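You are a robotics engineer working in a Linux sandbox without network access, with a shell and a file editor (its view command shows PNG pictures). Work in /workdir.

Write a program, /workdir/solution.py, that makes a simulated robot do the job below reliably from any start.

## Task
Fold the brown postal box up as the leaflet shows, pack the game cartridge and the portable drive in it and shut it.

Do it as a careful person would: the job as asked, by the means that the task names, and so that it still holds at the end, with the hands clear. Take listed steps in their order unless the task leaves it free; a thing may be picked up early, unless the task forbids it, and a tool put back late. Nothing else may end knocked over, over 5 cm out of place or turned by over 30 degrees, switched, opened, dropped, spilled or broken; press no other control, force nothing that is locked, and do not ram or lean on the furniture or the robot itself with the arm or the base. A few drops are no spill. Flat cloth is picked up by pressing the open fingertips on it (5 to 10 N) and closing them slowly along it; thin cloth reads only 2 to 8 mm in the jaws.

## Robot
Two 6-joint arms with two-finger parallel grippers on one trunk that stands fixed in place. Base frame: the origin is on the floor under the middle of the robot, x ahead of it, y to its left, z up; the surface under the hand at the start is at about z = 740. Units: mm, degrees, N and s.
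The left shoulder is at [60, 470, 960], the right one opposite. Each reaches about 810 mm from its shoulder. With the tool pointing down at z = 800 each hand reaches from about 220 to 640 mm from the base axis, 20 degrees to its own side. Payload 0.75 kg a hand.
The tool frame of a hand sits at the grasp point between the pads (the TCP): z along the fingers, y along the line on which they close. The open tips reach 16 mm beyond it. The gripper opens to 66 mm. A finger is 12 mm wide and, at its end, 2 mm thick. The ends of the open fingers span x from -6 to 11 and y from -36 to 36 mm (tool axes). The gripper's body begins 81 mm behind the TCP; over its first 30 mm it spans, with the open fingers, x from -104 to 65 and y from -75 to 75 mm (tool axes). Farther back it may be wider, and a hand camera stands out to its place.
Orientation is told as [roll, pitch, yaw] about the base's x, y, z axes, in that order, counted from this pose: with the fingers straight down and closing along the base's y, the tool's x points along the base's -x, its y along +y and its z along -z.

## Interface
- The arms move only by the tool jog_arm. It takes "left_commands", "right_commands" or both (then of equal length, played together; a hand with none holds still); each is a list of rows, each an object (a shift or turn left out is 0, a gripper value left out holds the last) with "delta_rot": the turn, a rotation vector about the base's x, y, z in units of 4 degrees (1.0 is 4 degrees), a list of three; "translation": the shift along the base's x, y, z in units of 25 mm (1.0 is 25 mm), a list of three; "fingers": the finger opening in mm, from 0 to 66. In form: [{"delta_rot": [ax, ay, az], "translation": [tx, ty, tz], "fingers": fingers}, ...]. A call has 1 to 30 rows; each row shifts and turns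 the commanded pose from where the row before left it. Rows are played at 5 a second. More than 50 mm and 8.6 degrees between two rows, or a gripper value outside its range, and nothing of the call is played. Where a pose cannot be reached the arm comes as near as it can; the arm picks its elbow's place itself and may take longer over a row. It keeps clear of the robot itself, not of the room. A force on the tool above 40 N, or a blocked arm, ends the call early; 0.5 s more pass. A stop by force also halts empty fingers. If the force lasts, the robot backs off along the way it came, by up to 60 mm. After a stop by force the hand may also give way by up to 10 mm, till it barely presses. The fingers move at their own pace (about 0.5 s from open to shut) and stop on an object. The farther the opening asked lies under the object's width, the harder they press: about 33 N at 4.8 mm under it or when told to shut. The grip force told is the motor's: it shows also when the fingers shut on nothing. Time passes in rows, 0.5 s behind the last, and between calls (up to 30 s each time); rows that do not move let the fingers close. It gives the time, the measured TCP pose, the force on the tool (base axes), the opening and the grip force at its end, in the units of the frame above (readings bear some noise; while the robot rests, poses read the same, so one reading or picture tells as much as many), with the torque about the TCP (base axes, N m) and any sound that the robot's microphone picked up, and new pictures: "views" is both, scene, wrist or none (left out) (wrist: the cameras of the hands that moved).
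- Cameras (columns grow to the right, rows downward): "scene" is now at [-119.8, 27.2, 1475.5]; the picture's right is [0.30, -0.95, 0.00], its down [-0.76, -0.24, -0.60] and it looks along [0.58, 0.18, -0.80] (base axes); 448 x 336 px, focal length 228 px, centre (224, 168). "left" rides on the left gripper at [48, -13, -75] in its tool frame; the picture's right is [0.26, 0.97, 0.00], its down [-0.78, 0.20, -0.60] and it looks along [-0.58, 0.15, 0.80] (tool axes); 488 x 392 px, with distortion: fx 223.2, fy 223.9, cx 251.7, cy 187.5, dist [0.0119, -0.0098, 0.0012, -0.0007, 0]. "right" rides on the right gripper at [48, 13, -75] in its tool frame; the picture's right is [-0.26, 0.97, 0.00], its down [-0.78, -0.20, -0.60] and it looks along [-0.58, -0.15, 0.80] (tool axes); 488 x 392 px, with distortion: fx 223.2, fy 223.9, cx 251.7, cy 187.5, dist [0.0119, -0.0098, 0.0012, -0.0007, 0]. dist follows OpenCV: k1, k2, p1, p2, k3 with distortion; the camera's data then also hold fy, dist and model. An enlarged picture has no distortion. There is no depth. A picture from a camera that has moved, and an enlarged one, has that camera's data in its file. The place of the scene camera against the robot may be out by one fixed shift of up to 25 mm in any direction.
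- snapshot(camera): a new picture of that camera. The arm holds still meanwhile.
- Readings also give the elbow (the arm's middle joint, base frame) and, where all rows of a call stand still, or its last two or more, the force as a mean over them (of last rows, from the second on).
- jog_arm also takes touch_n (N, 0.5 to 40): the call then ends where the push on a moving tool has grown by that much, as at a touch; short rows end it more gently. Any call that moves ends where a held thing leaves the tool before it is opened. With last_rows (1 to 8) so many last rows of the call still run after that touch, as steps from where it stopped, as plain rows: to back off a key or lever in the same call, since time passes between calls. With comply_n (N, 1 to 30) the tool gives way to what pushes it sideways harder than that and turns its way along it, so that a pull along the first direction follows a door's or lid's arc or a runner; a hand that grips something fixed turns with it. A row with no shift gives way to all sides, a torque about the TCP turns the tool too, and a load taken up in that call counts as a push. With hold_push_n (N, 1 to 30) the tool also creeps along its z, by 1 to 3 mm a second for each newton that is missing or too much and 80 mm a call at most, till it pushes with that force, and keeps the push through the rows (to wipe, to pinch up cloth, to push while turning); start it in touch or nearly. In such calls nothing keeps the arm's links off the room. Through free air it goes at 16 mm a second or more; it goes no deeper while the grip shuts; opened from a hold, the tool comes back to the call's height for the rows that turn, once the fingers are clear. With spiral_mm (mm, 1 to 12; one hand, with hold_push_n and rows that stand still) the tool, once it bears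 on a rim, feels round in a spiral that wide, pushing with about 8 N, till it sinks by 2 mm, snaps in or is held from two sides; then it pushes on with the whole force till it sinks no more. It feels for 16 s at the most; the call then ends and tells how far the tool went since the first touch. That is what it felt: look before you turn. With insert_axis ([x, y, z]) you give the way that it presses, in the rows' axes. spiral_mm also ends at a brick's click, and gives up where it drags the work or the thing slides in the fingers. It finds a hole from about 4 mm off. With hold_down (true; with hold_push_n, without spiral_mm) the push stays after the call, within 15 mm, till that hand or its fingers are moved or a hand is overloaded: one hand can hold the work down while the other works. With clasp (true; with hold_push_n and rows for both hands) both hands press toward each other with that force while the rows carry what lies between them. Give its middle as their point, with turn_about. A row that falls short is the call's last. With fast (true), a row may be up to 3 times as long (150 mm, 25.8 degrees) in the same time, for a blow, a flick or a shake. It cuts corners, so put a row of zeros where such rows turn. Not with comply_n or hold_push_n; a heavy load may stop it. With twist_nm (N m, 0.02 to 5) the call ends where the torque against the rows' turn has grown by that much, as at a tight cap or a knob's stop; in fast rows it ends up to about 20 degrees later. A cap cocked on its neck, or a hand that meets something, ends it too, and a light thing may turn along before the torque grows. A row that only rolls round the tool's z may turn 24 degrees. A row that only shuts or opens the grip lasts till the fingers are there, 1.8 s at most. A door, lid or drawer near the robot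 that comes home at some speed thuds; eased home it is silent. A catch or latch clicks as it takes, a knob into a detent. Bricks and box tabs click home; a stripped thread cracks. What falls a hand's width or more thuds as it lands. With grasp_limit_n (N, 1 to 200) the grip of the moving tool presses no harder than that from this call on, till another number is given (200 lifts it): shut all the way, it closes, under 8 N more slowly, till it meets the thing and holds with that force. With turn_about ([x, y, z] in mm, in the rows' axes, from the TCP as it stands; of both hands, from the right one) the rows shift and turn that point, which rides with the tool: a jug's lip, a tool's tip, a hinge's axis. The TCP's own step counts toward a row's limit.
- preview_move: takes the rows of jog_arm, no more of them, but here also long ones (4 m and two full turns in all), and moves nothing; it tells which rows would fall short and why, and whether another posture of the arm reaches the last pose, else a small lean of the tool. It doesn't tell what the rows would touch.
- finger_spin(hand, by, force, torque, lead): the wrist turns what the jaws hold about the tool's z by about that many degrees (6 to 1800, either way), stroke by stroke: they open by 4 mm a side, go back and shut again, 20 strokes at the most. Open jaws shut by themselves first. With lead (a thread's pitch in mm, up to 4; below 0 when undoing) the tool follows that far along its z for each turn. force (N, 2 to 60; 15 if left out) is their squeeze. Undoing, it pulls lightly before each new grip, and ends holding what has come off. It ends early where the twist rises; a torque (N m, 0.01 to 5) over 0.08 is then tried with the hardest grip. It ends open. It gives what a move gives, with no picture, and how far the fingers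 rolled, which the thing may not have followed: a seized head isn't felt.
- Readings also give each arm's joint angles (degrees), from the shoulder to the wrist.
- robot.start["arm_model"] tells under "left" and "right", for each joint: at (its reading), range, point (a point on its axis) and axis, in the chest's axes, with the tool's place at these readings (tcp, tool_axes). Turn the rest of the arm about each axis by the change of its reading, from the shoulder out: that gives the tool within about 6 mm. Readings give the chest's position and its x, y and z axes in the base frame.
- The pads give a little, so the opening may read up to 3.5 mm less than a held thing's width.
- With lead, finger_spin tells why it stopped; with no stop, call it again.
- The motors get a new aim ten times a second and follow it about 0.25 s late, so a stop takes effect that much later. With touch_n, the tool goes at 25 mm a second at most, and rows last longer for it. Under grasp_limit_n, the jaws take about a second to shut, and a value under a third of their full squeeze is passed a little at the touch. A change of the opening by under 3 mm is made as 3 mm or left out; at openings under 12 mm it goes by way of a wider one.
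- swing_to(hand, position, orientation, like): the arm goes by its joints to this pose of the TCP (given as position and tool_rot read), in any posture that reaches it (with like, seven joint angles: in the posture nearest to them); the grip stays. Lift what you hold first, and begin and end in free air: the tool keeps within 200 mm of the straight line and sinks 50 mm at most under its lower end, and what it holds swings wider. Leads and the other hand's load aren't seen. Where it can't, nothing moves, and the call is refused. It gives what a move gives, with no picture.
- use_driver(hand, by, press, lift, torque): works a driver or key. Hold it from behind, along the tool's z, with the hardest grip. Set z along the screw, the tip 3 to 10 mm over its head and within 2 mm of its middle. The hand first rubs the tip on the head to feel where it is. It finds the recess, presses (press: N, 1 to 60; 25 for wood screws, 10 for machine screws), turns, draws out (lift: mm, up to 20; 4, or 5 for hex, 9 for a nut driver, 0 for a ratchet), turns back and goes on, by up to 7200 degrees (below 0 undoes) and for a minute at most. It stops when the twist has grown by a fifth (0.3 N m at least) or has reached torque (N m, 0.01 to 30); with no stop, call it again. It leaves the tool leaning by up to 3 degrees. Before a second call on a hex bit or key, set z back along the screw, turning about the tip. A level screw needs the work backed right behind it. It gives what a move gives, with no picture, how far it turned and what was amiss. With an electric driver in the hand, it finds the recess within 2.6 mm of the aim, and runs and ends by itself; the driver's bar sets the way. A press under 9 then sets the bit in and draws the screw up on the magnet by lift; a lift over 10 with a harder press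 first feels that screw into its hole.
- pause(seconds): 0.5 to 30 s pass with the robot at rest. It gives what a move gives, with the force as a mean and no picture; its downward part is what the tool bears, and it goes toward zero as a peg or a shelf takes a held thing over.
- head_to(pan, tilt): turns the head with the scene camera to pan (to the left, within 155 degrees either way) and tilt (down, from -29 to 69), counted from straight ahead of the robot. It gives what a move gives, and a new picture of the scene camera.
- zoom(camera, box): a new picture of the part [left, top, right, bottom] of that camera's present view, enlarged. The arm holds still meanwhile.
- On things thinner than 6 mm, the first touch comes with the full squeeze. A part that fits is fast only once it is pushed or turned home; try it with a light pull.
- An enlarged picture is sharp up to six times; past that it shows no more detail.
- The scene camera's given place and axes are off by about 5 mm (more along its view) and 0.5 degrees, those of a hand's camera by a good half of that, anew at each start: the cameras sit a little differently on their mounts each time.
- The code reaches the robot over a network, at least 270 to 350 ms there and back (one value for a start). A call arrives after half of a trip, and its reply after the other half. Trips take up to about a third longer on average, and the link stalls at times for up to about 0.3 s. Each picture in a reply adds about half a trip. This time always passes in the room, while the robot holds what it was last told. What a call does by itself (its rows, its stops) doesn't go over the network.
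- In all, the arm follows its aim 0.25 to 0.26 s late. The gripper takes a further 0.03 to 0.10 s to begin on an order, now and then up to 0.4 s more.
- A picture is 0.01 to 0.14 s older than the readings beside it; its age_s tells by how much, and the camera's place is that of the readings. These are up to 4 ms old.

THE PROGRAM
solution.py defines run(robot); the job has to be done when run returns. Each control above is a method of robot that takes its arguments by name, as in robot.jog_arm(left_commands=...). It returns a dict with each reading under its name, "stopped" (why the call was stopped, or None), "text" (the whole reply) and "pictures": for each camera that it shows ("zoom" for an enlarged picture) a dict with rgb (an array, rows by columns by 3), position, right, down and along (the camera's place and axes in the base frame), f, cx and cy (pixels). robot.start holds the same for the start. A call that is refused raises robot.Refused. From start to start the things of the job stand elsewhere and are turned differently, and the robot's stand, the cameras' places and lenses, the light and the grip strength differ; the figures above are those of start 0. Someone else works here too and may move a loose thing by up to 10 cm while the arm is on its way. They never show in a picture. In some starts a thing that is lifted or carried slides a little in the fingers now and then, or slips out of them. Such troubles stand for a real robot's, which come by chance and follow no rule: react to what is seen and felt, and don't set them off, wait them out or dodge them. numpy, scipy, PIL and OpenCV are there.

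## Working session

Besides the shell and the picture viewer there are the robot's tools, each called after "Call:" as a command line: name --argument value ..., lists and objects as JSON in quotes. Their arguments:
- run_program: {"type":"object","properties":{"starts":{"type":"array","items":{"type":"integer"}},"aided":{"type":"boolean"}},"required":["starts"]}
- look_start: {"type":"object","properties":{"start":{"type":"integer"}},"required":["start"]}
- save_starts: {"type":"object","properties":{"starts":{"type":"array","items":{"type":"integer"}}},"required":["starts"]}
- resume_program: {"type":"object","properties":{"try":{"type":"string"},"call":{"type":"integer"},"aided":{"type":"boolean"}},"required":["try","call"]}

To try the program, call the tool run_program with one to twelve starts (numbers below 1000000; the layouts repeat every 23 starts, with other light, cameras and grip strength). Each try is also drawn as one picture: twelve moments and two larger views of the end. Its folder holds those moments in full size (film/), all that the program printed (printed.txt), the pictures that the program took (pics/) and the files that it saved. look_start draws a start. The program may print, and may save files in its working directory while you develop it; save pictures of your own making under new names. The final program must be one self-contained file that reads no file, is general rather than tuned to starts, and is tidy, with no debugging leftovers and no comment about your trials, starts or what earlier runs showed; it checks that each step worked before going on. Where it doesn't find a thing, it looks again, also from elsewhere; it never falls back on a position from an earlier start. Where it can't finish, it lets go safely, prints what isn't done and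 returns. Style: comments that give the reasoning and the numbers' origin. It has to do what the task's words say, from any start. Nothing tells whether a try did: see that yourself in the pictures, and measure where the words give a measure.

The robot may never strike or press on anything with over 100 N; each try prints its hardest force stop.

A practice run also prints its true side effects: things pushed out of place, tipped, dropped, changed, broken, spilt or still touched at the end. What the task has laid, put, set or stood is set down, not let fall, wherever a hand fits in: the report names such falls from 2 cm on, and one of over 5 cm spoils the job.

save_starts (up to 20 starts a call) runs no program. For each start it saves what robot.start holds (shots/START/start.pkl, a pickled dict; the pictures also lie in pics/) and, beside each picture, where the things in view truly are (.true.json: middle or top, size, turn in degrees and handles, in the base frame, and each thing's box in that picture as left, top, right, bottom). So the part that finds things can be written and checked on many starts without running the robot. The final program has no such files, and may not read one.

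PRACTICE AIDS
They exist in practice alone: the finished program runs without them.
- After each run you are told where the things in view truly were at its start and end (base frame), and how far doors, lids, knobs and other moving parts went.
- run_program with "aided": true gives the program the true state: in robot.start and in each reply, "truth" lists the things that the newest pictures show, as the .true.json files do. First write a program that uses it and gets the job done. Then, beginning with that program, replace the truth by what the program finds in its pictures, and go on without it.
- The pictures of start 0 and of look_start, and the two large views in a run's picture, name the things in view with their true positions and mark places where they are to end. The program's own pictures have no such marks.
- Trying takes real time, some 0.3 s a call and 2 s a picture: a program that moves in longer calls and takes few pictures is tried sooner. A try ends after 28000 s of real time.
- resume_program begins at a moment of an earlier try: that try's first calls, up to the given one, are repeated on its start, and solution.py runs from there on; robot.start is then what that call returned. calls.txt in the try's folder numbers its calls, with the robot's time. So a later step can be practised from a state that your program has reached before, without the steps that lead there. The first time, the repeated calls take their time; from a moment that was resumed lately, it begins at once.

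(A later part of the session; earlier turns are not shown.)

```bash
cd /workdir; cat src/e_job.py
```

```text
# ------------------------------------------------------------------ the job
PARK, RIGHT_PARK = Pose(np.array([380, 470, 1060.0]), DOWN), np.array([350, -300, 1050])
MIDDLE = (0, 50, 0)  # of the blank, in the box's frame
# Places for the box at which the arm has room for each step, found by searching its joint ranges.
FOR_FIRST_SIDE, FOR_SECOND_SIDE, FOR_EARS = Box(362, 322, -76), Box(354, 370, -108), Box(420, 315, -29)
FOR_ROLL, OFF_THE_WALL, FOR_WINGS = Box(410, 338, 0), Box(400, 320, -40), Box(360, 340, -100)
FOR_FLAP, FOR_LID, FOR_ITEMS = Box(400, 265, -10), Box(410, 255, -6), np.array([390, 110])
EARS = ('front ear-', 'back ear-', 'back ear+', 'front ear+')
GOOD_FIT = 0.6  # true fits agree with over 0.6 of the outline, false ones with about half at most
CARRY_HEIGHT = TABLE + 70  # of the fingertips: 2 cm over the walls
EAR_WAYS = [(19, 39, 5, 105, 7), (19, 39, 8, 105, 7), (19, 39, 5, 70, 8)]


class Job:
    def __init__(self, robot):
        self.arm, self.box, self.head = Arm(robot), None, None
        self.held, self.packed, self.confirmed = None, [], False

    # ---- looking
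    def scene(self):
        """An enlarged view of the work area from the head, with the hand out of the way."""
        self.arm.travel(PARK, None)
        area = np.array([(x, y, TABLE) for x in (190, 700) for y in (-140, 660)])
        corners = View(self.head).project(area).clip(0, np.shape(self.head['rgb'])[1::-1]).astype(int)
        reply = self.arm.call('zoom', camera='scene', box=np.r_[corners.min(0), corners.max(0)].tolist())
        view = View(reply['pictures']['zoom'])
        view.hide_stand()
        return view

    def glance(self, shift, turn, angles, about=None, count=120, enough=GOOD_FIT):
        """Fit the box to a new hand-camera picture, and keep the fit if the picture bears it out."""
        arm = self.arm
        arm.local *= 0.6  # what earlier looks found holds less and less as the posture changes
        view = arm.view()
        if self.held:
            view.hide(np.mgrid[-55:56:110, -29:30:58, 0:17:16].reshape(3, -1).T @ arm.pose.R.T + arm.pose.p, 3)
        box, change, _ = locate(view, self.box, shift, turn, angles, about, count)
        # Right after a search the box is known to be there, so a poor close view of it will do.
        good = agreement(view, box) > enough or self.confirmed and norm(box.p - self.box.p) < 5
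        self.confirmed = False
        if good:
            self.box = box
            arm.local += change
        return good

    def look(self, expected, shift=2, turn=0.7, angles=(), about=None):
        """Find the box, given what is expected and how far it may have slid, turned and folded."""
        self.box = expected
        if not self.glance(shift, turn, dict(angles), about):
            self.search(dict(angles))

    def headroom(self):
        """A height at which the hand passes well over the box, even with the lid up."""
        return max(930, *(self.box.at('flap', (0, y, 0))[2] + 65 for y in (LID_Y, FLAP_Y)))

    def search(self, angles):
        """Look for the box from higher up, then from the head, allowing for more and more."""
        for attempt in range(3):
            loose = {name: max(5 * (1 + attempt), angles.get(name, 0) * (1 + attempt)) for name in angles}
            if attempt:
                view, fits = self.scene(), []
                for turn in (0, 50, -50, 100, -100):
                    box = locate(view, self.box.turned(MIDDLE, UP * turn), 45, 18, loose, MIDDLE, 300)[0]
                    fits.append((Shadow(view).score(box, box.p, np.zeros((1, 3 + len(NAMES))))[0], box))
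                self.box = max(fits, key=lambda fit: fit[0])[1].folded(dict(zip(NAMES, self.box.q)))
            height = self.headroom() + 20 * attempt
            self.arm.travel(overlook(self.box.at('base', MIDDLE), height), None, height - 30)
            if self.glance(35, 12, loose, MIDDLE, 400):
                self.confirmed = True
                return
        raise Failed('the box is not as expected')

    def approach(self, pose_of, opening, angles=(), height=850):
        """Go to a pose that depends on the box, and make sure that the box is still there."""
        self.arm.travel(pose_of(self.box), opening, height)
        self.look(self.box, angles=angles)
        if (apart(self.arm.pose, pose_of(self.box)) > [22, 25]).any():
            raise Moved('the box is elsewhere')

    # ---- trying again
    def back_off(self):
        """Let go and lift the hand."""
        arm = self.arm
        for rise, opening in ((4, min(arm.opening + 20, 66)), (max(870 - arm.pose.p[2], 20), None)):
            with contextlib.suppress(Halted):
                arm.line(shifted(arm.pose, UP * rise), 12, opening, FULL_GRIP)
        arm.anchor_command()

    def achieve(self, what, done, action, tries, creases=(), must=True):
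        """Repeat an action until the pictures show it done; `creases` are those that it moves."""
        attempt = moves = 0
        while not done():
            if attempt == tries or moves == 4:
                if must:
                    raise Failed('could not ' + what)
                return
            try:
                action(attempt)
            except Moved:
                moves += 1
                continue
            except Halted as trouble:
                print(f'Could not {what}: {str(trouble)[:120]}')
                self.back_off()
                self.search({name: 20 for name in creases})
            attempt += 1

    def pinch(self, pose, thickness, limit=FULL_GRIP):
        self.arm.follow([pose] * 4, 0, True, limit)
        if not thickness / 4 < self.arm.opening < thickness + 4:
            raise Halted(f'the fingers closed to {self.arm.opening} mm')

    def flex(self, out, seconds, back):
        """Bend a crease, hold it while the card takes a set, and come back even after a stop."""
        try:
            self.arm.follow(out)
        except Halted as trouble:
            print('Bending ended early:', str(trouble)[:120])
            back = back[np.argmin([apart(self.arm.pose, pose).sum() for pose in back]):]
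        self.arm.pause(seconds)
        self.arm.follow(back)

    def feel_height(self, point, expected):
        """Correct the hand's height by a fingertip that presses lightly on something known."""
        self.arm.local[2] -= 0.8 * np.clip(point[2] - expected, -4, 5)

    # ---- getting ready
    def get_ready(self):
        arm = self.arm
        way = RIGHT_PARK - arm.robot.start['right_position']
        count = int(norm(way) / 35) + 1
        arm.call('jog_arm', right_commands=[{'translation': (way / count / 25).tolist()}] * count)
        for pan, tilt in ((22, 53), (10, 50), (35, 50), (22, 60)):
            self.head = arm.call('head_to', pan=pan, tilt=tilt)['pictures']['scene']
            view = self.scene()
            blank = find_blank(view)
            if blank and self.calibrate(locate(view, blank, 2, 1, {}, MIDDLE)[0]):
                return
        raise Failed('no flat box is to be seen')

    def calibrate(self, box):
        """The hand lies some degrees off its readings: find the joints' offsets from views of the blank."""
        arm, sightings = self.arm, []
        arm.offset, arm.shift = np.zeros(6), np.zeros(3)
        near = np.r_[0.7 * (box.p[:2] - [403, 299]), 0]
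        for p, angles in (((400, 300, 900), (0, 0, 0)), ((360, 330, 860), (0, 0, -90)),
                          ((330, 300, 820), (0, 25, 80)), ((480, 300, 820), (20, -15, 80))):
            arm.swing(Pose(near + p, Rotation.from_euler('xyz', angles, degrees=True).as_matrix() @ DOWN), 66)
            view = arm.view()
            if not sightings:
                # The head tells the blank's turn better than the hand yet can, so the view is moved to suit.
                found = locate(copy.copy(view), box, 30, 5, {}, MIDDLE, 300)[0]
                turn = UP * wrap(box.yaw - found.yaw)
                view.correct(np.r_[box.p + rotv(turn) @ (view.anchor - found.p) - view.anchor, turn])
            spread = np.r_[np.zeros(3 + len(NAMES)), np.repeat((4, 2) if sightings else (12, 4), 3)]
            doubt = refine(view, box, box.p, spread, 0 * spread, (30, 20, 14, 9, 6, 4, 3))[2]
            if agreement(view, box) > GOOD_FIT:
                seen = Pose(view.anchor, view.R @ arm.mount[1].T)
                sightings.append((arm.q, seen, np.hypot(doubt[-6:], np.repeat([0.4, 0.15], 3))))
                arm.fit_offsets(sightings)
            elif not sightings:
                break
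        if len(sightings) < 3 or abs(arm.offset[0]) > 4:  # the blank was moved meanwhile
            return False
        # A level shift and a turn at the waist cannot be told from an error in the box's place.
        turn = rotv(-UP * arm.offset[0])
        box.p, box.R = SHOULDER + turn @ (box.p - arm.shift * [1, 1, 0] - SHOULDER), turn @ box.R
        arm.offset[0], arm.shift[:2], self.box = 0, 0, box
        return True

    # ---- moving things on the table
    def slide(self, way, force):
        """Press the fingertips on something at the first pose and take it along to the last."""
        arm = self.arm
        foot = lambda pose: pose.p + pose.R @ TIP
        pressed = lambda pose, share, pull=0: pushing(pose, force * share * (pull - UP), foot(pose))
        arm.line(shifted(way[0], UP * 5), 8)
        arm.follow([pressed(way[0], share) for share in (0, 0.5, 1, 1)])
        self.feel_height(arm.tip(), foot(way[0])[2])
        pulls = [0.4 * (b.p - a.p) / max(norm(b.p - a.p), 4) for a, b in zip(way, way[1:])]  # card's friction
        arm.follow([pressed(way[0], 1)] + [pressed(pose, 1, pull) for pose, pull in zip(way[1:], pulls)]
                   + [pressed(way[-1], 1)] + [shifted(way[-1], UP * z) for z in (2, 8, 20, 45, 70)])

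    def slide_blank(self, goal):
        """Slide the flat blank by an ear: only that small panel then rubs on the table, so it turns, too."""
        def way(box, option):
            point, turn = option
            boxes = [box.toward(goal, share) for share in np.linspace(0, 1, 2 * box.steps_to(goal))]
            return [press_pose(b.at('base', point), b.yaw + turn) for b in boxes]

        option = self.arm.easiest([((x, y, 1), turn) for x in (-110, 110) for y in (-89, 88) for turn in (0, 180)],
                                  lambda option: way(self.box, option)[::4])
        self.approach(lambda box: shifted(way(box, option)[0], UP * 50), 44)
        self.slide(way(self.box, option), 8)
        self.look(self.box.toward(goal, 1), 12, 12, about=option[0])

    def drag(self, goal):
        """Take the box to a place by a raised side."""
        def near():
            return norm(self.box.p - goal.p) < 22 and abs(wrap(self.box.yaw - goal.yaw)) < 9

        def worth(name, flip, share):
            way = [side_pose(self.box.toward(goal, t), name, flip, 27) for t in np.linspace(0, share, 7)]
            return min(self.arm.ease(way), 10) + 5 * share

        def pull(_):
            name, flip, share = max(((name, flip, share) for name in ('side-', 'side+') if self.box[name] > 65
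                                     for flip in (1, -1) for share in (1, 0.6, 0.3)), key=lambda o: worth(*o))
            self.approach(lambda box: side_pose(box, name, flip, 75), 36, {name: 2})
            box, end = self.box, self.box.toward(goal, share)
            for z in (52, 27):
                self.arm.line(side_pose(box, name, flip, z), 9)
            self.pinch(side_pose(box, name, flip, 27), 3, 25)
            way = [box.toward(goal, t) for t in np.linspace(0, share, box.steps_to(end))]
            self.arm.follow([side_pose(b, name, flip, 31) for b in way] + [side_pose(end, name, flip, z) for z in (29, 27)])
            self.arm.follow([side_pose(end, name, flip, z) for z in (27, 27, 27, 40, 58, 75)], 36, True, FULL_GRIP)
            self.look(end, 5, 1.5, {name: 2})

        self.achieve('move the box', near, pull, 4, must=False)

    # ---- panels that lie on the table: sides, wings and flap
    def stance(self, name, u, last_lean, fussy):
        """The way to hold the hand across a crease, and its margin; `fussy` is the cost of tilting it."""
        def margin(crease):
            leans = zip(np.linspace(-3.5, last_lean, 4), (66, 60, 55, 45))
            return self.arm.ease([crease.pose(u, FLOOR, *lean) for lean in leans] + [crease.pose(u, 60, 0, 66)])

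        options = [Crease(self.box, name, flip, tilt) for flip in (1, -1) for tilt in (0, -12, 12, -22, 22)]
        return max(((crease, margin(crease)) for crease in options),
                   key=lambda option: min(option[1], 12) - abs(option[0].tilt) * fussy - 50 * (option[1] < 0))

    def prise_score(self, name):
        """How well the arm is placed to prise a panel up: an upright hand that does not point outward."""
        crease, ease = self.stance(name, -6, 45, 0.6)
        facing = np.degrees(np.arccos(crease.out @ unit((crease.origin - SHOULDER) * [1, 1, 0])))
        return min(ease, 12) - 0.6 * abs(crease.tilt) - max(60 - facing, 0) - 0.1 * max(facing - 146, 0)

    def touch_down(self, crease, u, lean, opening, share):
        """Set the inner finger on the card inside a crease. Gives the u where it stands."""
        arm = self.arm
        arm.line(crease.pose(u, 9, lean, opening), 6)
        arm.follow([crease.pose(u, z, lean, opening, press, 0, share)
                    for z, press in ((5, 0), (FLOOR, 0), (FLOOR, 3), (FLOOR, 6), (FLOOR, 6))])
        self.feel_height(arm.tip(crease.flip * (2 * share - 1)), TABLE + 2.8 - 2.6 * share)
        return crease.local(arm.tip(-crease.flip))[0]

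    def let_go(self, crease, u, lean, height):
        """Open with the inner finger still down, so that the panel springs back gently, then rise."""
        gaps = np.linspace(self.arm.opening, 66, int((66 - self.arm.opening) / 7) + 3)[1:]
        rise = [crease.pose(u, 4 + height * t, lean * (1 - t * t), 66) for t in np.linspace(0.1, 1, 10)]
        self.arm.follow([crease.pose(u, FLOOR, lean, gap, 6) for gap in gaps] + rise, [*gaps] + [66] * 10,
                        limit=FULL_GRIP)

    def prise(self, name, attempt):
        """Start a fold: one finger holds the card down inside the crease, the other takes the panel's
        free edge by friction, and the hand rolls over the first. The squeeze is kept to about a
        third of the full one, since more makes the edge slip."""
        arm, u, last = self.arm, -6, 45
        press, squeeze = ((19, 13), (18, 11), (20, 15), (17, 12))[attempt % 4]
        flat = self.box[name] < 4
        crease, ease = self.stance(name, u, last, 1 if flat else 0.25)
        if flat and crease.tilt:  # a tilted finger barely catches the edge: rather roll less far
            other, other_ease = self.stance(name, u, 30, 1)
            if abs(other.tilt) < abs(crease.tilt):
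                crease, ease, last = other, other_ease, 30
        if ease < 0:
            raise Halted('out of reach')
        level = -np.degrees(3.4 / (crease.length - u))  # the outer finger stands on the table
< truncated lines 269-514 >
...       arm.follow([astride(17, 10)] * 6, 0, limit=9)
            for squeeze in (9, 12, 8):
                arm.follow([astride(9, 10, press) for press in (4, 8, 10, 10, 10, 10, 10, 10)], 0, limit=squeeze)
                if arm.clicks > 1:
                    break
        # The inner finger leaves sideways first, so that it cannot lift the inner wall out again.
        z = crease.local(arm.tip())[1]
        way = [(-16, z, 20), (-24, z + 3, 30), (-34, z + 8, 44), (-44, z + 14, 60), (-47, z + 24, 66),
               (-47, z + 40, 66), (-44, 75, 66), (-40, 90, 66)]
        arm.follow([crease.pose(u, z, 0, gap) for u, z, gap in way], [gap for _, _, gap in way], True, FULL_GRIP)
        self.look(self.box.folded({'front': 90, 'top': 82, 'inner': 97, 'side-': 89, 'side+': 89}), 3, 1,
                  {'front': 4, 'top': 4, 'inner': 4, 'side-': 3, 'side+': 3})

    def press_top(self):
        """Press the top of the double wall level, which drives the tabs fully home."""
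        def pose(box, flip, z, press=0):
            crease = Crease(box, 'front')
            point = crease.at(-4.5, z)
            return pushing(tips_at(point, tool_axes(-UP, crease.along * flip)), -UP * press, point)

        arm = self.arm
        flip = arm.easiest((1, -1), lambda flip: [pose(self.box, flip, z) for z in (90, 45)])
        self.approach(lambda box: pose(box, flip, 85), 60, {'front': 2})
        arm.line(pose(self.box, flip, 60), 9)
        arm.follow([pose(self.box, flip, z) for z in (56, 53)] + [pose(self.box, flip, 52, 10)] * 4)
        arm.follow([pose(self.box, flip, 52, 20)] * 4)
        arm.follow([pose(self.box, flip, 52, press) for press in (15, 5)]
                   + [pose(self.box, flip, z) for z in (55, 62, 75, 90)])
        self.look(self.box.folded(top=87, inner=92), 2, 0.7, {'front': 3, 'top': 3, 'inner': 3})

    def lock_front(self):
        def rolled():
            return self.box['front'] > 78 and self.box['top'] + self.box['inner'] > 155

        def lock(attempt):
            if attempt:
                flip = self.arm.easiest((1, -1), lambda flip: [Crease(self.box, 'front', flip).pose(-18, 16, 0, 30)])
                self.approach(lambda box: Crease(box, 'front', flip).pose(-18.3, 75, 0, 30), 30)
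                self.arm.line(Crease(self.box, 'front', flip).pose(-18.3, 16, 0, 30), 9)
                self.seat_tabs(Crease(self.box, 'front', flip), 1)
            self.press_top()
            pressed.append(self.arm.clicks)

        self.arm.clicks, pressed, creases = 0, [0], ['front', 'top', 'inner']
        self.achieve('roll the front wall over', rolled, self.roll, 3, creases)
        self.achieve('lock the tabs', lambda: pressed[-1] > 1, lock, 3, creases, must=False)
        if not (self.arm.clicks and rolled()):
            raise Failed('the tabs did not click home')

    # ---- back wall, contents and lid
    def tip_back(self, _):
        """Crease the back wall by holding the front wall and tipping the box onto its back."""
        def pose(flip, angle):
            return front_pose(self.box.turned((0, FRONT_Y, 0), [-angle, 0, 0], min(angle / 5, 1.5)), flip, 18)

        self.drag(FOR_LID)
        arm, over = self.arm, 94
        flip = arm.easiest((1, -1), lambda flip: [pose(flip, angle) for angle in np.linspace(0, over, 8)])
        self.approach(lambda box: front_pose(box, flip, 90), 40)
        for z in (58, 18):
            arm.line(front_pose(self.box, flip, z), 9)
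        self.pinch(pose(flip, 0), 10)
        self.flex([pose(flip, angle) for angle in np.linspace(0, over, 25)[1:]], 7,
                  [pose(flip, angle) for angle in np.r_[np.linspace(over, 4, 20)[1:], 2, 0]])
        arm.follow([front_pose(self.box, flip, z) for z in (18, 18, 18, 30, 50, 70, 90)], 40, True, FULL_GRIP)
        self.look(self.box.folded({'back': 42, 'back ear-': 90, 'back ear+': 90}), 4, 1, {'back': 8, 'lid': 3})

    def raise_back(self):
        self.achieve('raise the back wall', lambda: self.box['back'] > 30, self.tip_back, 3, ['back', 'lid'])

    def spot(self, item):
        """Where an item lies, as seen from the head or else by the hand camera from several places."""
        place = find_item(self.scene(), item, np.array([420, 150]), 330, 2)
        for point in (self.box.p[:2], (330, 80), (520, 100), (420, -30), (570, 280), (280, 330)):
            if place is None:
                self.arm.travel(overlook(np.array(point), 930), 66, 900)
                place = find_item(self.arm.view(), item, np.array(point), 200, 1.5)
        if place is None:
            raise Failed(f'the {item.name} is not to be seen')
        return place

    def item_grip(self, place):
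        """The margin of the better grip on an item, and the hand's turn against the item for it."""
        return max((self.arm.ease([item_pose(place, turn, z) for z in (CARRY_HEIGHT, TABLE + 5)]), turn)
                   for turn in (0, 180))

    def slide_item(self, place):
        """Slide an item that lies too far off, or too near the stand, to where it can be gripped."""
        way = [np.r_[place[:2], TABLE + ITEM_HEIGHT]]
        while len(way) < 4 or self.item_grip(np.r_[way[-1][:2], place[2]])[0] < 12 and len(way) < 25:
            way.append(way[-1] + np.r_[8 * unit(FOR_ITEMS - place[:2]), 0])
        options = [(heading, tilt) for tilt in (0, 15, -15, 35, -35) for heading in range(0, 360, 30)]
        eases = [self.arm.ease([press_pose(point, *option) for point in (way[0] + UP * 40, way[0], way[-1])])
                 for option in options]
        best = np.argmax([min(ease, 10) - abs(tilt) / 10 for ease, (_, tilt) in zip(eases, options)])
        self.arm.travel(press_pose(way[0] + UP * 40, *options[best]), 26, 880)
        self.slide([press_pose(point, *options[best]) for point in way], 7)
        return np.r_[way[-1][:2], place[2]]

    def set_down(self, place, turn, z):
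        """Lower the held item until it lies on what is under it, then let go and rise."""
        arm = self.arm
        for height, step in ((CARRY_HEIGHT - 10, 8), (z + 12, 8), (z, 4)):
            try:
                arm.line(item_pose(place, turn, height), step)
            except Halted:
                if height > z:
                    raise
        arm.follow([item_pose(place, turn, z + rise) for rise in (0, 0, 0, 8, 25, 45, CARRY_HEIGHT - z)],
                   self.held.width + 6, True, FULL_GRIP)
        self.held = None

    def carry(self, item, place, turn):
        """Take an item to the free half of the box. Gives where it should now lie."""
        arm = self.arm
        holds = lambda: abs(arm.opening - item.width) < 4
        for z in (TABLE + 28, TABLE + 5):
            arm.line(item_pose(place, turn, z), 10)
        arm.follow([item_pose(place, turn, TABLE + 5)] * 5, 0, True, FULL_GRIP)
        low = arm.tip()[2]
        if holds():
            arm.line(item_pose(place, turn, CARRY_HEIGHT), 15)
        if not holds():
            raise Halted(f'the {item.name} is not in the fingers')
        # Side by side and along y, the two items leave 7 mm for each finger.
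        side = np.sign(-(self.packed[0] - self.box.p[:2]) @ self.box.R[:2, 0]) if self.packed else -1
        target = lambda: np.r_[self.box.at('base', (33 * side, 3, 0))[:2], self.box.yaw + 90]
        self.held = item
        try:
            for _ in range(3):
                over = item_pose(target(), self.item_grip(target())[1], CARRY_HEIGHT + 5)
                arm.swing(over)
                self.look(self.box, 3, 1)
                if norm(arm.tip()[:2] - target()[:2]) < 15:
                    break
            if not holds():
                raise Halted(f'the {item.name} slipped out')
            # It may have slid along the fingers on the way.
            seen = find_item(arm.view(), item, arm.tip(), 40, 1, arm.tip()[2] - low + TABLE + ITEM_HEIGHT)
            along = self.box.R[:2, 1]
            slid = 0 if seen is None else (seen[:2] - arm.tip()[:2]) @ along
            self.set_down(target() - np.r_[along * slid, 0], self.item_grip(target())[1], low + 2.5)
        except (Halted, Failed):
            if holds():
                arm.line(shifted(arm.pose, UP * max(CARRY_HEIGHT - arm.tip()[2], 0)), 12)
                arm.swing(item_pose(place, turn, CARRY_HEIGHT))
                self.set_down(place, turn, low)
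            self.held = None
            raise
        return target()

    def lies_inside(self, item, place):
        corners = np.array([(x * item.length, y * item.width, 0) for x in (-0.5, 0.5) for y in (-0.5, 0.5)])
        x, y, _ = ((corners @ rotv(UP * place[2]).T + np.r_[place[:2] - self.box.p[:2], 0]) @ self.box.R).T
        alone = all(norm(place[:2] - other) > 48 for other in self.packed)
        return abs(x).max() < SIDE_X + 2 and y.min() > 4 - FRONT_Y and y.max() < FRONT_Y and alone

    def pack_item(self, item, place):
        arm = self.arm
        for _ in range(12):
            ease, turn = self.item_grip(place)
            try:
                arm.travel(item_pose(place, turn, CARRY_HEIGHT) if ease > 0 else overlook(place, 880), 66)
                place = find_item(arm.view(), item, place, 130, 1)
                if place is None:
                    place = self.spot(item)
                    continue
                if self.lies_inside(item, place):
                    self.packed.append(place[:2])
                    return
                ease, turn = self.item_grip(place)
                if ease < 3:
                    place = self.slide_item(place)
                elif (apart(arm.pose, item_pose(place, turn, CARRY_HEIGHT)) < [30, 15]).all():
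                    place = self.carry(item, place, turn)
            except Halted as trouble:
                print(f'Could not pack the {item.name}: {str(trouble)[:120]}')
                self.back_off()
                self.search({})
                place = self.spot(item)
        raise Failed(f'could not pack the {item.name}')

    def pack(self):
        places = {item: self.spot(item) for item in (CARTRIDGE, DRIVE)}
        for item in sorted(places, key=lambda item: -self.item_grip(places[item])[0]):
            self.pack_item(item, places[item])

    def close_lid(self, _):
        """The flap has to be folded past square while it goes in behind the front wall. So the fingers
        lift the lid from behind, close over the ridge between lid and flap, and carry both forward.
        The ridge creeps out of the fingers unless the flap is folded beyond about 105 degrees."""
        arm, reach, over, wide = self.arm, 29, 130, 46
        upright = lambda box: max(87, box['back'] + box['lid'] + 3)

        def lifting(box, flip):
            totals = np.linspace(box['back'] + box['lid'], upright(box), 18)
            leans = np.minimum(np.interp(totals, [42, 60, 87], [15, 35, 53]), 140 - totals)
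            return [lid_pose(lid_at(box, total, flap), flip, reach - 1, lean, wide, by_flap=True)
                    for total, flap, lean in zip(totals, np.linspace(box['flap'], 80, 18), leans)]

        def behind(box, flip, off, rise):
            outward = -box.frame('flap')[0][:, 2]
            return shifted(lifting(box, flip)[0][0], outward * off + box.R[:, 1] * 4 + UP * rise)

        def holding(box, flip, totals):
            return [lid_pose(lid_at(box, total, over), flip, reach) for total in totals]

        def play(way, rows):
            # The gripper makes no step under 3 mm truly, so the openings keep to such steps.
            gaps = [wide + 3.3 * round((gap - 1 - wide) / 3.3) for _, gap in way]
            for k in range(0, len(way), rows):
                arm.follow([pose for pose, _ in way[k:k + rows]], gaps[k:k + rows])

        if norm(self.box.p - FOR_LID.p) > 45 and self.box['lid'] < 10:
            self.drag(FOR_LID)
        flip = arm.easiest((1, -1), lambda flip: [pose for pose, _ in lifting(self.box, flip)[::6]
                                                  + holding(self.box, flip, (138, 165))])
        self.approach(lambda box: behind(box, flip, 16, 35), wide - 4, {'back': 2, 'lid': 2, 'flap': 3}, self.headroom())
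        box = self.box
        arm.line(behind(box, flip, 7, 0), 10)
        play(lifting(box, flip), 6)
        totals = upright(box) + np.linspace(0, 16, 13)[1:]
        play([lid_pose(lid_at(box, total, flap), flip, reach)
              for total, flap in zip(totals, np.linspace(80, over, 13)[1:])], 4)
        play(holding(box, flip, np.linspace(totals[-1], 152, 21)[1:]), 10)
        gripped = arm.squeeze > 0.8  # the flap pushes the fingers apart with 2 to 4 N
        if gripped:
            play(holding(box, flip, np.linspace(152, 165, 9)[1:]), 8)
            # The flap's edge is now inside. The front finger lets it spring against the wall and
            # passes 10 mm over that; then the other one presses the lid home.
            way = [(165, -44, 28), (165, -38, 29), (165, -31, 31), (165, -25, 33), (165, -20, 37), (165.5, -15, 42),
                   (166, -12, 47), (167, -10, 53), (169, -8, 53), (172, -5, 53), (175, -3, 53), (178, -1, 53)]
            play([lid_pose(lid_at(box, total, 90), flip, reach, lean, gap, np.interp(total, [165, 170, 180], [0, 3, 4]))
                  for total, lean, gap in way + [(180, 0, 53)] * 4], 4)
            arm.pause(10)
        # An open lid follows the fingers up, so they go right over it before the hand looks.
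        here = arm.pose
        arm.follow([shifted(here, UP * z) for z in (2, 5, 12, 25)], 53)
        arm.line(shifted(here, box.R[:, 1] * 40 + UP * (985 - here.p[2])), 18)
        arm.swing(overlook(box.at('base', MIDDLE), 985))
        self.box = lid_at(box, 180, 90)
        if not (gripped and self.glance(35, 12, {'back': 3, 'lid': 6}, MIDDLE, 400, 0.85)):
            self.box = box.folded(back=48, lid=48 if gripped else 32, flap=45 if gripped else 70)
            self.search({'back': 8, 'lid': 10, 'flap': 18})

    def shut(self):
        self.achieve('shut the lid', lambda: self.box['back'] + self.box['lid'] > 170, self.close_lid, 3,
                     ['back', 'lid', 'flap'])


def run(robot):
    job = Job(robot)
    steps = [('find the box', job.get_ready), ('fold up the sides', job.fold_sides),
             ('turn in the ears', job.fold_ears), ('raise the front wall', job.raise_front),
             ('roll it over and lock its tabs', job.lock_front), ('fold the wings and the flap', job.fold_wings_and_flap),
             ('raise the back wall', job.raise_back), ('pack the cartridge and the drive', job.pack),
             ('shut the lid', job.shut)]
    for k, (what, step) in enumerate(steps):
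        try:
            step()
            print('Done:', what)
        except (Failed, Halted) as trouble:
            print(f'Stopped: {trouble}. Not done:', '; '.join(name for name, _ in steps[k:]))
            job.back_off()
            break
    with contextlib.suppress(Halted):
        job.arm.travel(PARK, 66, 930)
```

```bash
cd /workdir; sed -n 268,516p src/e_job.py
```

```text
        level = -np.degrees(3.4 / (crease.length - u))  # the outer finger stands on the table
        high, gap = 30 + crease.edge[1], crease.length - u + 6
        self.approach(lambda box: crease.of(box).pose(u, high, level, gap), gap)
        crease = crease.of(self.box)
        arm.line(crease.pose(u, 17, level, gap), 5)
        self.touch_down(crease, u, level, gap, 0.5)
        arm.follow([crease.pose(u, FLOOR, level, gap, force, 0, 0.5) for force in (press / 2, press - 2)])
        u = crease.local(arm.tip(-crease.flip))[0]
        arm.follow([crease.pose(u, FLOOR, level, crease.edge[0] - u, press - 2, 1, 0.5)] * 4, 0, limit=6.5)
        u, gap = min(crease.local(arm.tip(-crease.flip))[0], -3), arm.opening
        leans = np.r_[level, level + (30 - level) * np.linspace(0, 1, 7) ** 1.3, np.arange(37.5, last + 1, 7.5)]
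        shares = np.r_[0.5, 0.25, 0 * leans[2:]]
        press -= 0.15 * arm.friction_force(crease.pose(u, FLOOR, 14, gap), crease.pose(u, FLOOR, 15, gap))[2]
        arm.follow([crease.pose(u, FLOOR, lean, gap - max(lean, 0) / 10, press, 1.5, share)
                    for lean, share in zip(leans, shares)], 0, limit=squeeze)
        held = arm.squeeze > 3 and arm.opening > crease.length - 14
        if held:
            arm.pause(3)
        self.let_go(crease, u, last, high + 10)
        rest = max(0.64 * last - 8 if held else 2, self.box[name])  # as the card was seen to spring back
        self.look(self.box.folded({name: rest}), 12, 6, {name: 3})

    def fold_over(self, name):
        """Fold a started panel on: the outer finger gets under it, the hand rolls by 45 degrees and,
        once the panel is steep enough to slide on the finger, closing lays it over to about 150."""
        arm = self.arm
        stand = lambda crease: max(crease.edge[0] + 3 - 66, -crease.room)
        crease, ease = self.stance(name, stand(Crease(self.box, name)), 45, 0.25)
        if ease < 0:
            raise Halted('out of reach')
        hover = lambda crease: crease.pose(stand(crease), crease.edge[1] + 12, 0, 66)
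        if (apart(arm.pose, hover(crease)) > [45, 8]).any():
            self.approach(lambda box: hover(crease.of(box)), 66, {name: 2})
            crease = crease.of(self.box)
        arm.line(hover(crease), 8, 66)
        u = self.touch_down(crease, stand(crease), 0, 66, 0)
        # The panel's slant between the fingers, and the opening that keeps the outer one against it.
        leans = np.linspace(0, 45, 11)
        slants = np.degrees(np.arcsin(np.minimum((crease.edge[1] - 2 - u * sind(leans)) / crease.length, 1)))
        slants = np.minimum(slants, max(slants[0], 58))
        gaps = np.minimum(crease.length * cosd(slants) + HALF_T * sind(slants) - u * cosd(leans)
                          - 0.0875 * crease.edge[1] - 2 * leans / 45, 64)
        arm.follow([crease.pose(u, FLOOR, 0, gaps[0], 12)] * 3, gaps[0] - 5, limit=5)
        arm.follow([crease.pose(u, FLOOR, lean, gap, 12, 1) for lean, gap in zip(leans[1:], gaps[1:])], gaps[1:] - 3)
        laid = slants[-1] > 49 and name != 'flap'  # the flap stays half folded, for the lid's grip
        gaps = np.linspace(min(arm.opening, gaps[-1] + 2), 8, 8)
        # Closed and at 45 degrees, the gripper's body would hook under the edge of the opposite side.
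        lean = lambda gap: np.interp(gap, [10, 30], [39 if name.startswith('side') else 45, 45])
        for part, squeeze in ((gaps[1:3], 7), (gaps[3:], 12)):
            if laid:
                arm.follow([crease.pose(u, FLOOR, lean(gap), max(gap, 10), 12, 1) for gap in part], part, limit=squeeze)
                laid = arm.opening < part[-1] + 9
        arm.pause(8 if laid else 1)
        self.let_go(crease, u, lean(arm.opening), 55)
        # The ears of a side that is laid over meet the base and are bent outward.
        ears = [ear for ear in EARS if laid and PANELS[ear][0] == name]
        self.look(self.box.folded({name: 87 if laid else 47, **dict.fromkeys(ears, -12)}), 9, 2,
                  {name: 7, **dict.fromkeys(ears, 9)})

    def raise_panel(self, name, rest, place):
        def act(attempt):
            if attempt and self.prise_score(name) < -3 and self.box[name] < 15:
                place()
            if self.box[name] < 15:
                self.prise(name, attempt)
            else:
                self.fold_over(name)

        self.achieve('fold the ' + name[:4], lambda: self.box[name] > rest, act, 9, [name])

    def fold_sides(self):
        def best():
            return max(('side-', 'side+'), key=self.prise_score)

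        def place():
            self.achieve('slide the blank', lambda: self.prise_score(best()) > 3,
                         lambda _: self.slide_blank(FOR_FIRST_SIDE), 3, must=False)

        place()
        first = best()
        second = 'side+' if first == 'side-' else 'side-'
        self.raise_panel(first, 78, place)
        goal = FOR_SECOND_SIDE if second == 'side+' else FOR_FIRST_SIDE
        if self.prise_score(second) < 9:
            self.drag(goal)
        self.raise_panel(second, 78, lambda: self.drag(goal))

    def fold_wings_and_flap(self):
        self.drag(OFF_THE_WALL)
        self.drag(FOR_WINGS)
        for name in ('wing-', 'wing+'):
            self.raise_panel(name, 80, lambda: self.drag(FOR_WINGS))
        self.drag(FOR_FLAP)
        self.raise_panel('flap', 40, lambda: self.drag(FOR_FLAP))

    # ---- ears and front wall
    def fold_ear(self, name, attempt):
        """Turn an ear in by its upper edge. The hand pitches the box onto the table and presses it
        down meanwhile, or the light box would turn with the ear."""
        if attempt:
            self.drag(FOR_EARS)
        arm, (sx, sy) = self.arm, ear_signs(name)
        over = 158 if sy > 0 else 150
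        deep, radius, pitch, begin, press = EAR_WAYS[attempt % len(EAR_WAYS)]
        astride = lambda box, angle, flip, depth: ear_pose(box, name, angle, flip, depth, radius)
        flip = arm.easiest((1, -1), lambda flip: [astride(self.box, angle, flip, deep)
                                                  for angle in np.linspace(self.box[name], over, 6)])
        self.approach(lambda box: astride(box, box[name], flip, -40), 30, {name: 7})
        box, start = self.box, self.box[name]
        for depth in (-8, deep):
            arm.line(astride(box, start, flip, depth), 8)
        self.pinch(astride(box, start, flip, deep), 3)
        pitched = box.turned((0, sy * EAR_Y, 0), [pitch * sy, 0, 0], -1)

        def pressed(box, angle):
            pose = astride(box, angle, flip, deep)
            return pushing(pose, -UP * np.interp(angle, [begin, begin + 30], [0, press]), pose.p)

        self.flex([pressed(pitched, angle) for angle in np.r_[start, np.linspace(start, over, 25)]], 7,
                  [pressed(pitched if angle > 110 else box, angle) for angle in np.linspace(over, 92, 10)[1:]])
        arm.follow([astride(box, 92, flip, depth) for depth in (deep, deep, deep, 8, -5, -18, -32, -45)], 24, True, FULL_GRIP)
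        self.look(box.folded({name: 85}), 3, 20, {name: 22, PANELS[name][0]: 3}, (sx * SIDE_X, sy * EAR_Y, 0))

    def fold_ears(self):
        self.drag(FOR_EARS)
        for name in EARS:
            self.achieve('fold an ear', lambda: self.box[name] > 72, lambda attempt: self.fold_ear(name, attempt),
                         7, [name])

    def tip_forward(self, _):
        """Crease the front wall by holding a back ear and tipping the box onto that wall."""
        def pose(name, flip, angle, depth=35):
            box = self.box.folded({PANELS[name][0]: 90}).turned((0, -FRONT_Y, 0), [angle, 0, 0], min(angle / 10, 1))
            return ear_pose(box, name, 90, flip, depth, 28)

        self.drag(FOR_EARS)
        arm, over = self.arm, 88
        name, flip = arm.easiest([(name, flip) for name in ('back ear-', 'back ear+') for flip in (1, -1)],
                                 lambda option: [pose(*option, angle) for angle in np.linspace(0, over, 9)])
        self.approach(lambda box: ear_pose(box, name, box[name], flip, -40, 28), 30, {name: 7})
        for depth in (-8, 35):
            grip = ear_pose(self.box, name, self.box[name], flip, depth, 28)
            arm.line(grip, 9)
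        self.pinch(grip, 3)
        self.flex([pose(name, flip, angle) for angle in np.linspace(0, over, 28)], 5,
                  [pose(name, flip, angle) for angle in np.r_[np.linspace(over, 4, 20)[1:], 2, 0]])
        arm.follow([pose(name, flip, 0, depth) for depth in (35, 35, 35, 22, 5, -15, -30, -45)], 26, True, FULL_GRIP)
        self.look(self.box.folded({'front': 43, name: 90, PANELS[name][0]: 89}), 10, 5,
                  {'front': 6, 'side-': 3, 'side+': 3, **dict.fromkeys(EARS, 4)})

    def bend_top(self, _):
        """Hold the inner wall, stand the front wall against the ears and start the crease on top of
        it; then take the box along, to where its lid points at the wall of the room."""
        def way(box):
            out = [box.folded(front=angle) for angle in np.linspace(box['front'], 90, 11)]
            out += [box.folded(front=90, top=angle) for angle in np.linspace(box['top'], 44, 13)[1:]]
            back = [box.folded(front=90 - 40 * t, top=44 - 24 * t) for t in np.linspace(0, 1, 13)[1:]]
            return out, back + [back[-1].toward(FOR_ROLL, t) for t in np.linspace(0, 1, box.steps_to(FOR_ROLL))]

        arm = self.arm
        flip = arm.easiest((1, -1), lambda flip: [rim_pose(box, flip) for box in sum(way(self.box), [])[::3]])
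        self.approach(lambda box: rim_pose(box, flip, 80), 34, {'front': 3}, 880)
        for short in (55, 2):
            arm.line(rim_pose(self.box, flip, short), 9)
        self.pinch(rim_pose(self.box, flip), 3)
        out, back = way(self.box)
        self.flex([rim_pose(box, flip) for box in out], 3, [rim_pose(box, flip) for box in back])
        arm.follow([rim_pose(back[-1], flip, short) for short in (2, 2, 2, 15, 35, 55, 70, 80)], 34, True, FULL_GRIP)
        self.look(back[-1], 4, 1, {'front': 6, 'top': 6})

    def raise_front(self):
        self.achieve('raise the front wall', lambda: self.box['front'] > 33, self.tip_forward, 3, ['front', *EARS])
        self.achieve('bend the top of the front wall', lambda: self.box['front'] + self.box['top'] > 58,
                     self.bend_top, 3, ['front', 'top'])

    def reach_rim(self, crease, gap):
        """Bring the inner finger up to the outside of the raised front, just under its free edge."""
        u, z = crease.local(self.box.at('inner', (0, -INNER_Y, -HALF_T)))
        self.arm.travel(crease.pose(u + 14, z + 12, 0, gap), gap, 860)
        self.arm.line(crease.pose(u + 14, min(z - 6, 80), 0, gap), 9)
        return u + 9, min(z - 6, 80)

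    def push_to_wall(self, flip, gap):
        """Slide the box back until its flap meets the wall of the room, which then keeps it from
        sliding away from the fingers. The card is the spring: this takes about 2 N."""
        for _ in range(3):
            crease, was = Crease(self.box, 'front', flip), self.box
            u, z = self.reach_rim(crease, gap)
            self.arm.follow([crease.pose(u - by, z + min(by / 8, 5), 0, gap)
                             for by in np.r_[np.linspace(0, 70, 15), 60, 50, 40, 30]], free=True)
            for back, height in ((25, 110), (70, 135)):
                self.arm.line(crease.pose(u - back, height, 0, gap), 18)
            expected = was.folded()
            expected.p -= crease.out * 40
            self.look(expected, 15, 2, {'front': 6, 'top': 4})
            if norm(self.box.p - was.p) < 54:
                return
        raise Failed('nothing stops the box')

    def roll(self, _):
        """Roll the top and the inner wall over the ears, and bring the tabs to their slots."""
        arm, gap, high = self.arm, 44, 86
        if abs(self.box.yaw - FOR_ROLL.yaw) > 9:
            self.drag(FOR_ROLL)
        flip = arm.easiest((1, -1), lambda flip: [Crease(self.box, 'front', flip).pose(u, z, 0, gap) for u, z in
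                                                  ((70, 110), (50, high), (-80, high), (-60, 15), (0, 15))])
        self.push_to_wall(flip, gap)
        crease = Crease(self.box, 'front', flip)

        def arc(u, z, radius, angle):
            """A point on the outer face of a panel that turns about (u, z), from upright inward."""
            return u - radius * sind(angle) + HALF_T * cosd(angle), z + radius * cosd(angle) + HALF_T * sind(angle)

        def lean_on(u, z, angle, force):
            pose = crease.pose(u + TIP_THICKNESS * np.clip((90 - angle) / 20, 0, 1), z, 0, gap)
            return pushing(pose, -force * (crease.out * cosd(angle) + UP * sind(angle)), crease.at(u, z))

        # The back of the inner finger stands the wall up and lays the rest level about its top edge.
        u, z = self.reach_rim(crease, gap)
        arm.follow([lean_on(x, min(z + (u - x) / 6, high), 0, 1) for x in np.arange(u, 4, -6)])
        way = [lean_on(*arc(0, 49.6, 38, angle), angle, min(2 + angle / 7.5, 6)) for angle in np.linspace(6, 96, 16)]
        arm.follow(way[:8])
        arm.follow(way[8:])
        # Its tip then turns the inner wall down about the top's far edge; the outer finger backs the wall.
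        way, gaps = [], []
        for angle in np.linspace(102, 130, 8):
            u, z = arc(-7, 49, 34, angle)
            gaps.append(min(gap, 1 - u + np.interp(angle, [102, 120], [3, 0])))
            way.append(pushing(crease.pose(u, z, 0, gaps[-1]), -UP * 7 * sind(angle), crease.at(u, z)))
        arm.follow(way, gaps)
        # Both fingers go down astride the wall and close, which folds the inner wall against the ears.
        gap = arm.opening
        arm.follow([crease.pose(3 - gap, z - 2 + t * (7 - z), 5 * t, gap, press)
                    for t, press in zip(np.linspace(0, 1, 7), (7, 7, 7, 7, 6, 5, 3))])
        gaps = np.r_[np.linspace(gap, 8, 10)[1:], 8, 8]
        arm.follow([crease.pose(2 - x, 5, 5, x, 2) for x in gaps], np.r_[gaps[:-2] - 2, 0, 0], limit=FULL_GRIP)
        self.seat_tabs(crease, 2)

    def seat_tabs(self, crease, tries):
        """Pinch the double wall lightly and pull it down, until both tabs have clicked into their slots."""
        arm = self.arm
        astride = lambda z, gap, press=0: crease.pose(-3.3 - gap / 2, z, 0, gap, press, 0, 0.5)
        for attempt in range(tries):
            if attempt and arm.clicks:
                break
            arm.follow([astride(z, 22) for z in (8, 10, 15, 17)], 22, limit=FULL_GRIP)
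            arm.follow([astride(17, 10)] * 6, 0, limit=9)
            for squeeze in (9, 12, 8):
                arm.follow([astride(9, 10, press) for press in (4, 8, 10, 10, 10, 10, 10, 10)], 0, limit=squeeze)
```

```bash
cd /workdir; cat dev/wrap.py; (OMP_NUM_THREADS=1 timeout 200 python3 mock.py 6 0 2 > /tmp/mock1.txt 2>&1 &) ; OMP_NUM_THREADS=1 timeout 200 python3 mock.py 4 15 13; cat /tmp/mock1.txt
```

```text
import pickle,base64,zlib,time,traceback,signal
np.set_printoptions(suppress=True,precision=1,linewidth=200)
LIMIT=2400; T0=time.time(); _LOG=open('log.txt','w'); ST={'calls':0,'truth':[],'t':0,'F':0,'job':None}; VIEWS={}
def log(*a): print('[%d %ds]'%(ST['calls'],ST['t']),*['%.2f'%x if isinstance(x,(float,np.floating)) else x for x in a],file=_LOG,flush=True)
_print=print
def print(*a,**k):
    _print(*a,**k)
    if 'file' not in k: log('PRINT',*a)
TN={'left side':'side-','right side':'side+','left front ear':'front ear-','right front ear':'front ear+','left back ear':'back ear-','right back ear':'back ear+','front wall':'front','wall top':'top','inner wall':'inner','back wall':'back','lid':'lid','left lid wing':'wing-','right lid wing':'wing+','lid flap':'flap'}
SH=lambda n:n.replace('front ear','fe').replace('back ear','be')
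def tstate():
    q={TN[t['name'][17:]]:t['now'] for t in ST['truth'] if 'now' in t and t['name'][17:] in TN}
    b=next((t for t in ST['truth'] if t['name']=='brown postal box'),None); return b,q
def truth(names=None):
    b,q=tstate()
    return ('(%d,%d,%d,%d,t%d) '%(*b['centre'],b['yaw'],b['tilt']) if b else '')+' '.join('%s=%.0f'%(SH(n),q[n]) for n in NAMES if n in q and (abs(q[n])>2 if names is None else n in names))
def titem(name): return next(((*t['centre'],t['yaw'],t['tilt']) for t in ST['truth'] if t['name']==name),None)
SEEN=set()
class Spy:
    def __init__(s,robot): s._r=robot; s.start=robot.start; s.Refused=robot.Refused
    def __getattr__(s,n):
        f=getattr(s._r,n)
        def g(**k):
            if time.time()-T0>LIMIT: raise SystemError('time guard')
            fn=[fr.name for fr in traceback.extract_stack()]; watch=n=='jog_arm' and 'follow' in fn and 'line' not in fn and any(w in fn for w in VIEWS)
            if watch: k['views']='scene'
            try: r=f(**k)
            except s.Refused as e: log('REFUSED',n,str(e)[:200]); raise
            ST['calls']+=1; ST['t']=r.get('time',ST['t'])
            if r.get('pictures') and r.get('truth'): T=r['truth']; ST['truth']=T.get('things',[]) if isinstance(T,dict) else T
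            if watch: w=next(w for w in VIEWS if w in fn); log('     ',w,'F',r['left_ft_force'],'g',r['left_gripper_width'],r['left_gripper_force'],truth(VIEWS[w]))
            for line in r.get('text','').splitlines():
                if re.search('heard|leant|stopped in|out of reach|hardest press|thud|crack',line): log('TEXT',line[:170],'/'.join(fn[-7:-3]))
            return r
        return g
def draw(v,box):
    im=(255*(v.rgb/255)**0.75).astype(np.uint8).copy(); e=Edges(v,box,3)
    for uv,g,c in zip(e.uv,e.matched(),e.clear): cv2.circle(im,tuple(np.round((uv-.5)*8).astype(int)),8,((0,255,0) if c else (0,255,255)) if g else ((255,0,0) if c else (255,0,255)),-1,cv2.LINE_AA,3)
    return im[...,::-1]
_locate=locate
def locate(view,box,shift,turn,angles,about=None,count=120):
    before=copy.copy(view); t=time.time(); out=_locate(view,box,shift,turn,angles,about,count); new=out[0]; b,q=tstate()
    tag=[fr.name for fr in traceback.extract_stack() if fr.name not in('glance','look','locate','timed','<lambda>','achieve','act')][-2:]
    err=' err(%.0f,%.0f,%.1f)'%(*(new.p[:2]-b['centre'][:2]),wrap(new.yaw-b['yaw'])) if b else ''
    log('  see','/'.join(tag),'a=%.2f'%agreement(view,new),'(%.0f,%.0f,%.0f)'%(*new.p[:2],new.yaw)+err,' '.join('%s=%.0f'%(SH(n),new[n]) for n in NAMES if n in angles),'| off:',' '.join('%s%+.0f'%(SH(n),new[n]-q[n]) for n in q if abs(new[n]-q[n])>3.5),'| T',truth(angles),'%.1fs'%(time.time()-t))
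    cv2.imwrite('v%03d_%s.jpg'%(ST['calls'],tag[-1]),draw(view,new))
    st=dict(before.__dict__); st['rgb']=st['rgb'].astype(np.uint8); [st.pop(k) for k in('grey','brown','tint')]
    pickle.dump(dict(view=st,box=box.__dict__,args=(shift,turn,angles,about,count),new=new.__dict__,true=(b,q)),open('s%03d_%s.pkl'%(ST['calls'],tag[-1]),'wb'))
    return out
_find_item=find_item
def find_item(view,item,near,reach,step,top=TABLE+ITEM_HEIGHT):
    out=_find_item(view,item,near,reach,step,top); log('  item',item.name,reach,out,'T',titem(item.name))
    st=dict(view.__dict__); st['rgb']=st['rgb'].astype(np.uint8); [st.pop(k) for k in('grey','brown','tint')]
    pickle.dump(dict(view=st,args=(tuple(item),near,reach,step,top),out=out,true=titem(item.name)),open('i%03d_%s.pkl'%(ST['calls'],item.name[0]),'wb')); return out
_feel=Job.feel_height
def feel(s,point,expected): log('     feel %.1f'%(point[2]-expected)); _feel(s,point,expected)
Job.feel_height=feel
_pinch=Job.pinch
def pinch(s,*a):
    try: _pinch(s,*a)
    finally: log('     pinch',s.arm.opening,s.arm.squeeze)
Job.pinch=pinch
_cal=Job.calibrate
def cal(s,box):
    ok=_cal(s,box); log('cal',ok,s.arm.offset,s.arm.shift,s.box and (s.box.p,s.box.yaw),truth()); return ok
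Job.calibrate=cal
def enc(o): return ('#',type(o).__name__,{k:enc(v) for k,v in o.__dict__.items() if k!='robot'}) if isinstance(o,(Job,Arm,Box)) else ('#','Pose',tuple(o)) if isinstance(o,Pose) else o
def dec(o):
    if not(isinstance(o,tuple) and len(o)==3 and isinstance(o[0],str) and o[0]=='#'): return o
    if o[1]=='Pose': return Pose(*o[2])
    x=object.__new__(globals()[o[1]]); x.__dict__.update({k:dec(v) for k,v in o[2].items()}); return x
STEPS=['get_ready','fold_sides','fold_ears','raise_front','lock_front','fold_wings_and_flap','raise_back','pack','shut']
def stepped(name):
    f=getattr(Job,name)
    def timed(s):
        if CK:
            d=pickle.loads(zlib.decompress(base64.b64decode(CK)))
            if STEPS.index(name)<STEPS.index(d['step']): return
            if name==d['step']: r=s.arm.robot; s.__dict__.update(dec(d['job']).__dict__); s.arm.robot=r; ST['calls']=d['calls']
        ST['job']=s; log('STEP',name); pickle.dump(dict(job=enc(s),step=name,calls=ST['calls']),open('ck_%s.pkl'%name,'wb')); f(s)
    setattr(Job,name,timed)
_run=run
def setup(robot): pass
def run(robot):
    def boom(*a): raise SystemError('wall clock guard')
    try: signal.signal(signal.SIGALRM,boom); signal.alarm(LIMIT)
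    except Exception as e: pass
    T=robot.start.get('truth') or []; ST['truth']=T.get('things',[]) if isinstance(T,dict) else T; setup(robot)
    for n in STEPS: stepped(n)
    robot=Spy(robot)
    try: _run(robot)
    except Exception: log('CRASH',traceback.format_exc()); raise
    robot.snapshot(camera='scene'); log('END',truth(),titem('game cartridge'),titem('portable drive'),'wall %.0f'%(time.time()-T0))
4 calls 378 sim 790 cpu 4
15 calls 378 sim 793 cpu 4
13 calls 384 sim 800 cpu 4
6 calls 365 sim 766 cpu 3
0 calls 377 sim 789 cpu 4
2 calls 379 sim 795 cpu 3
```

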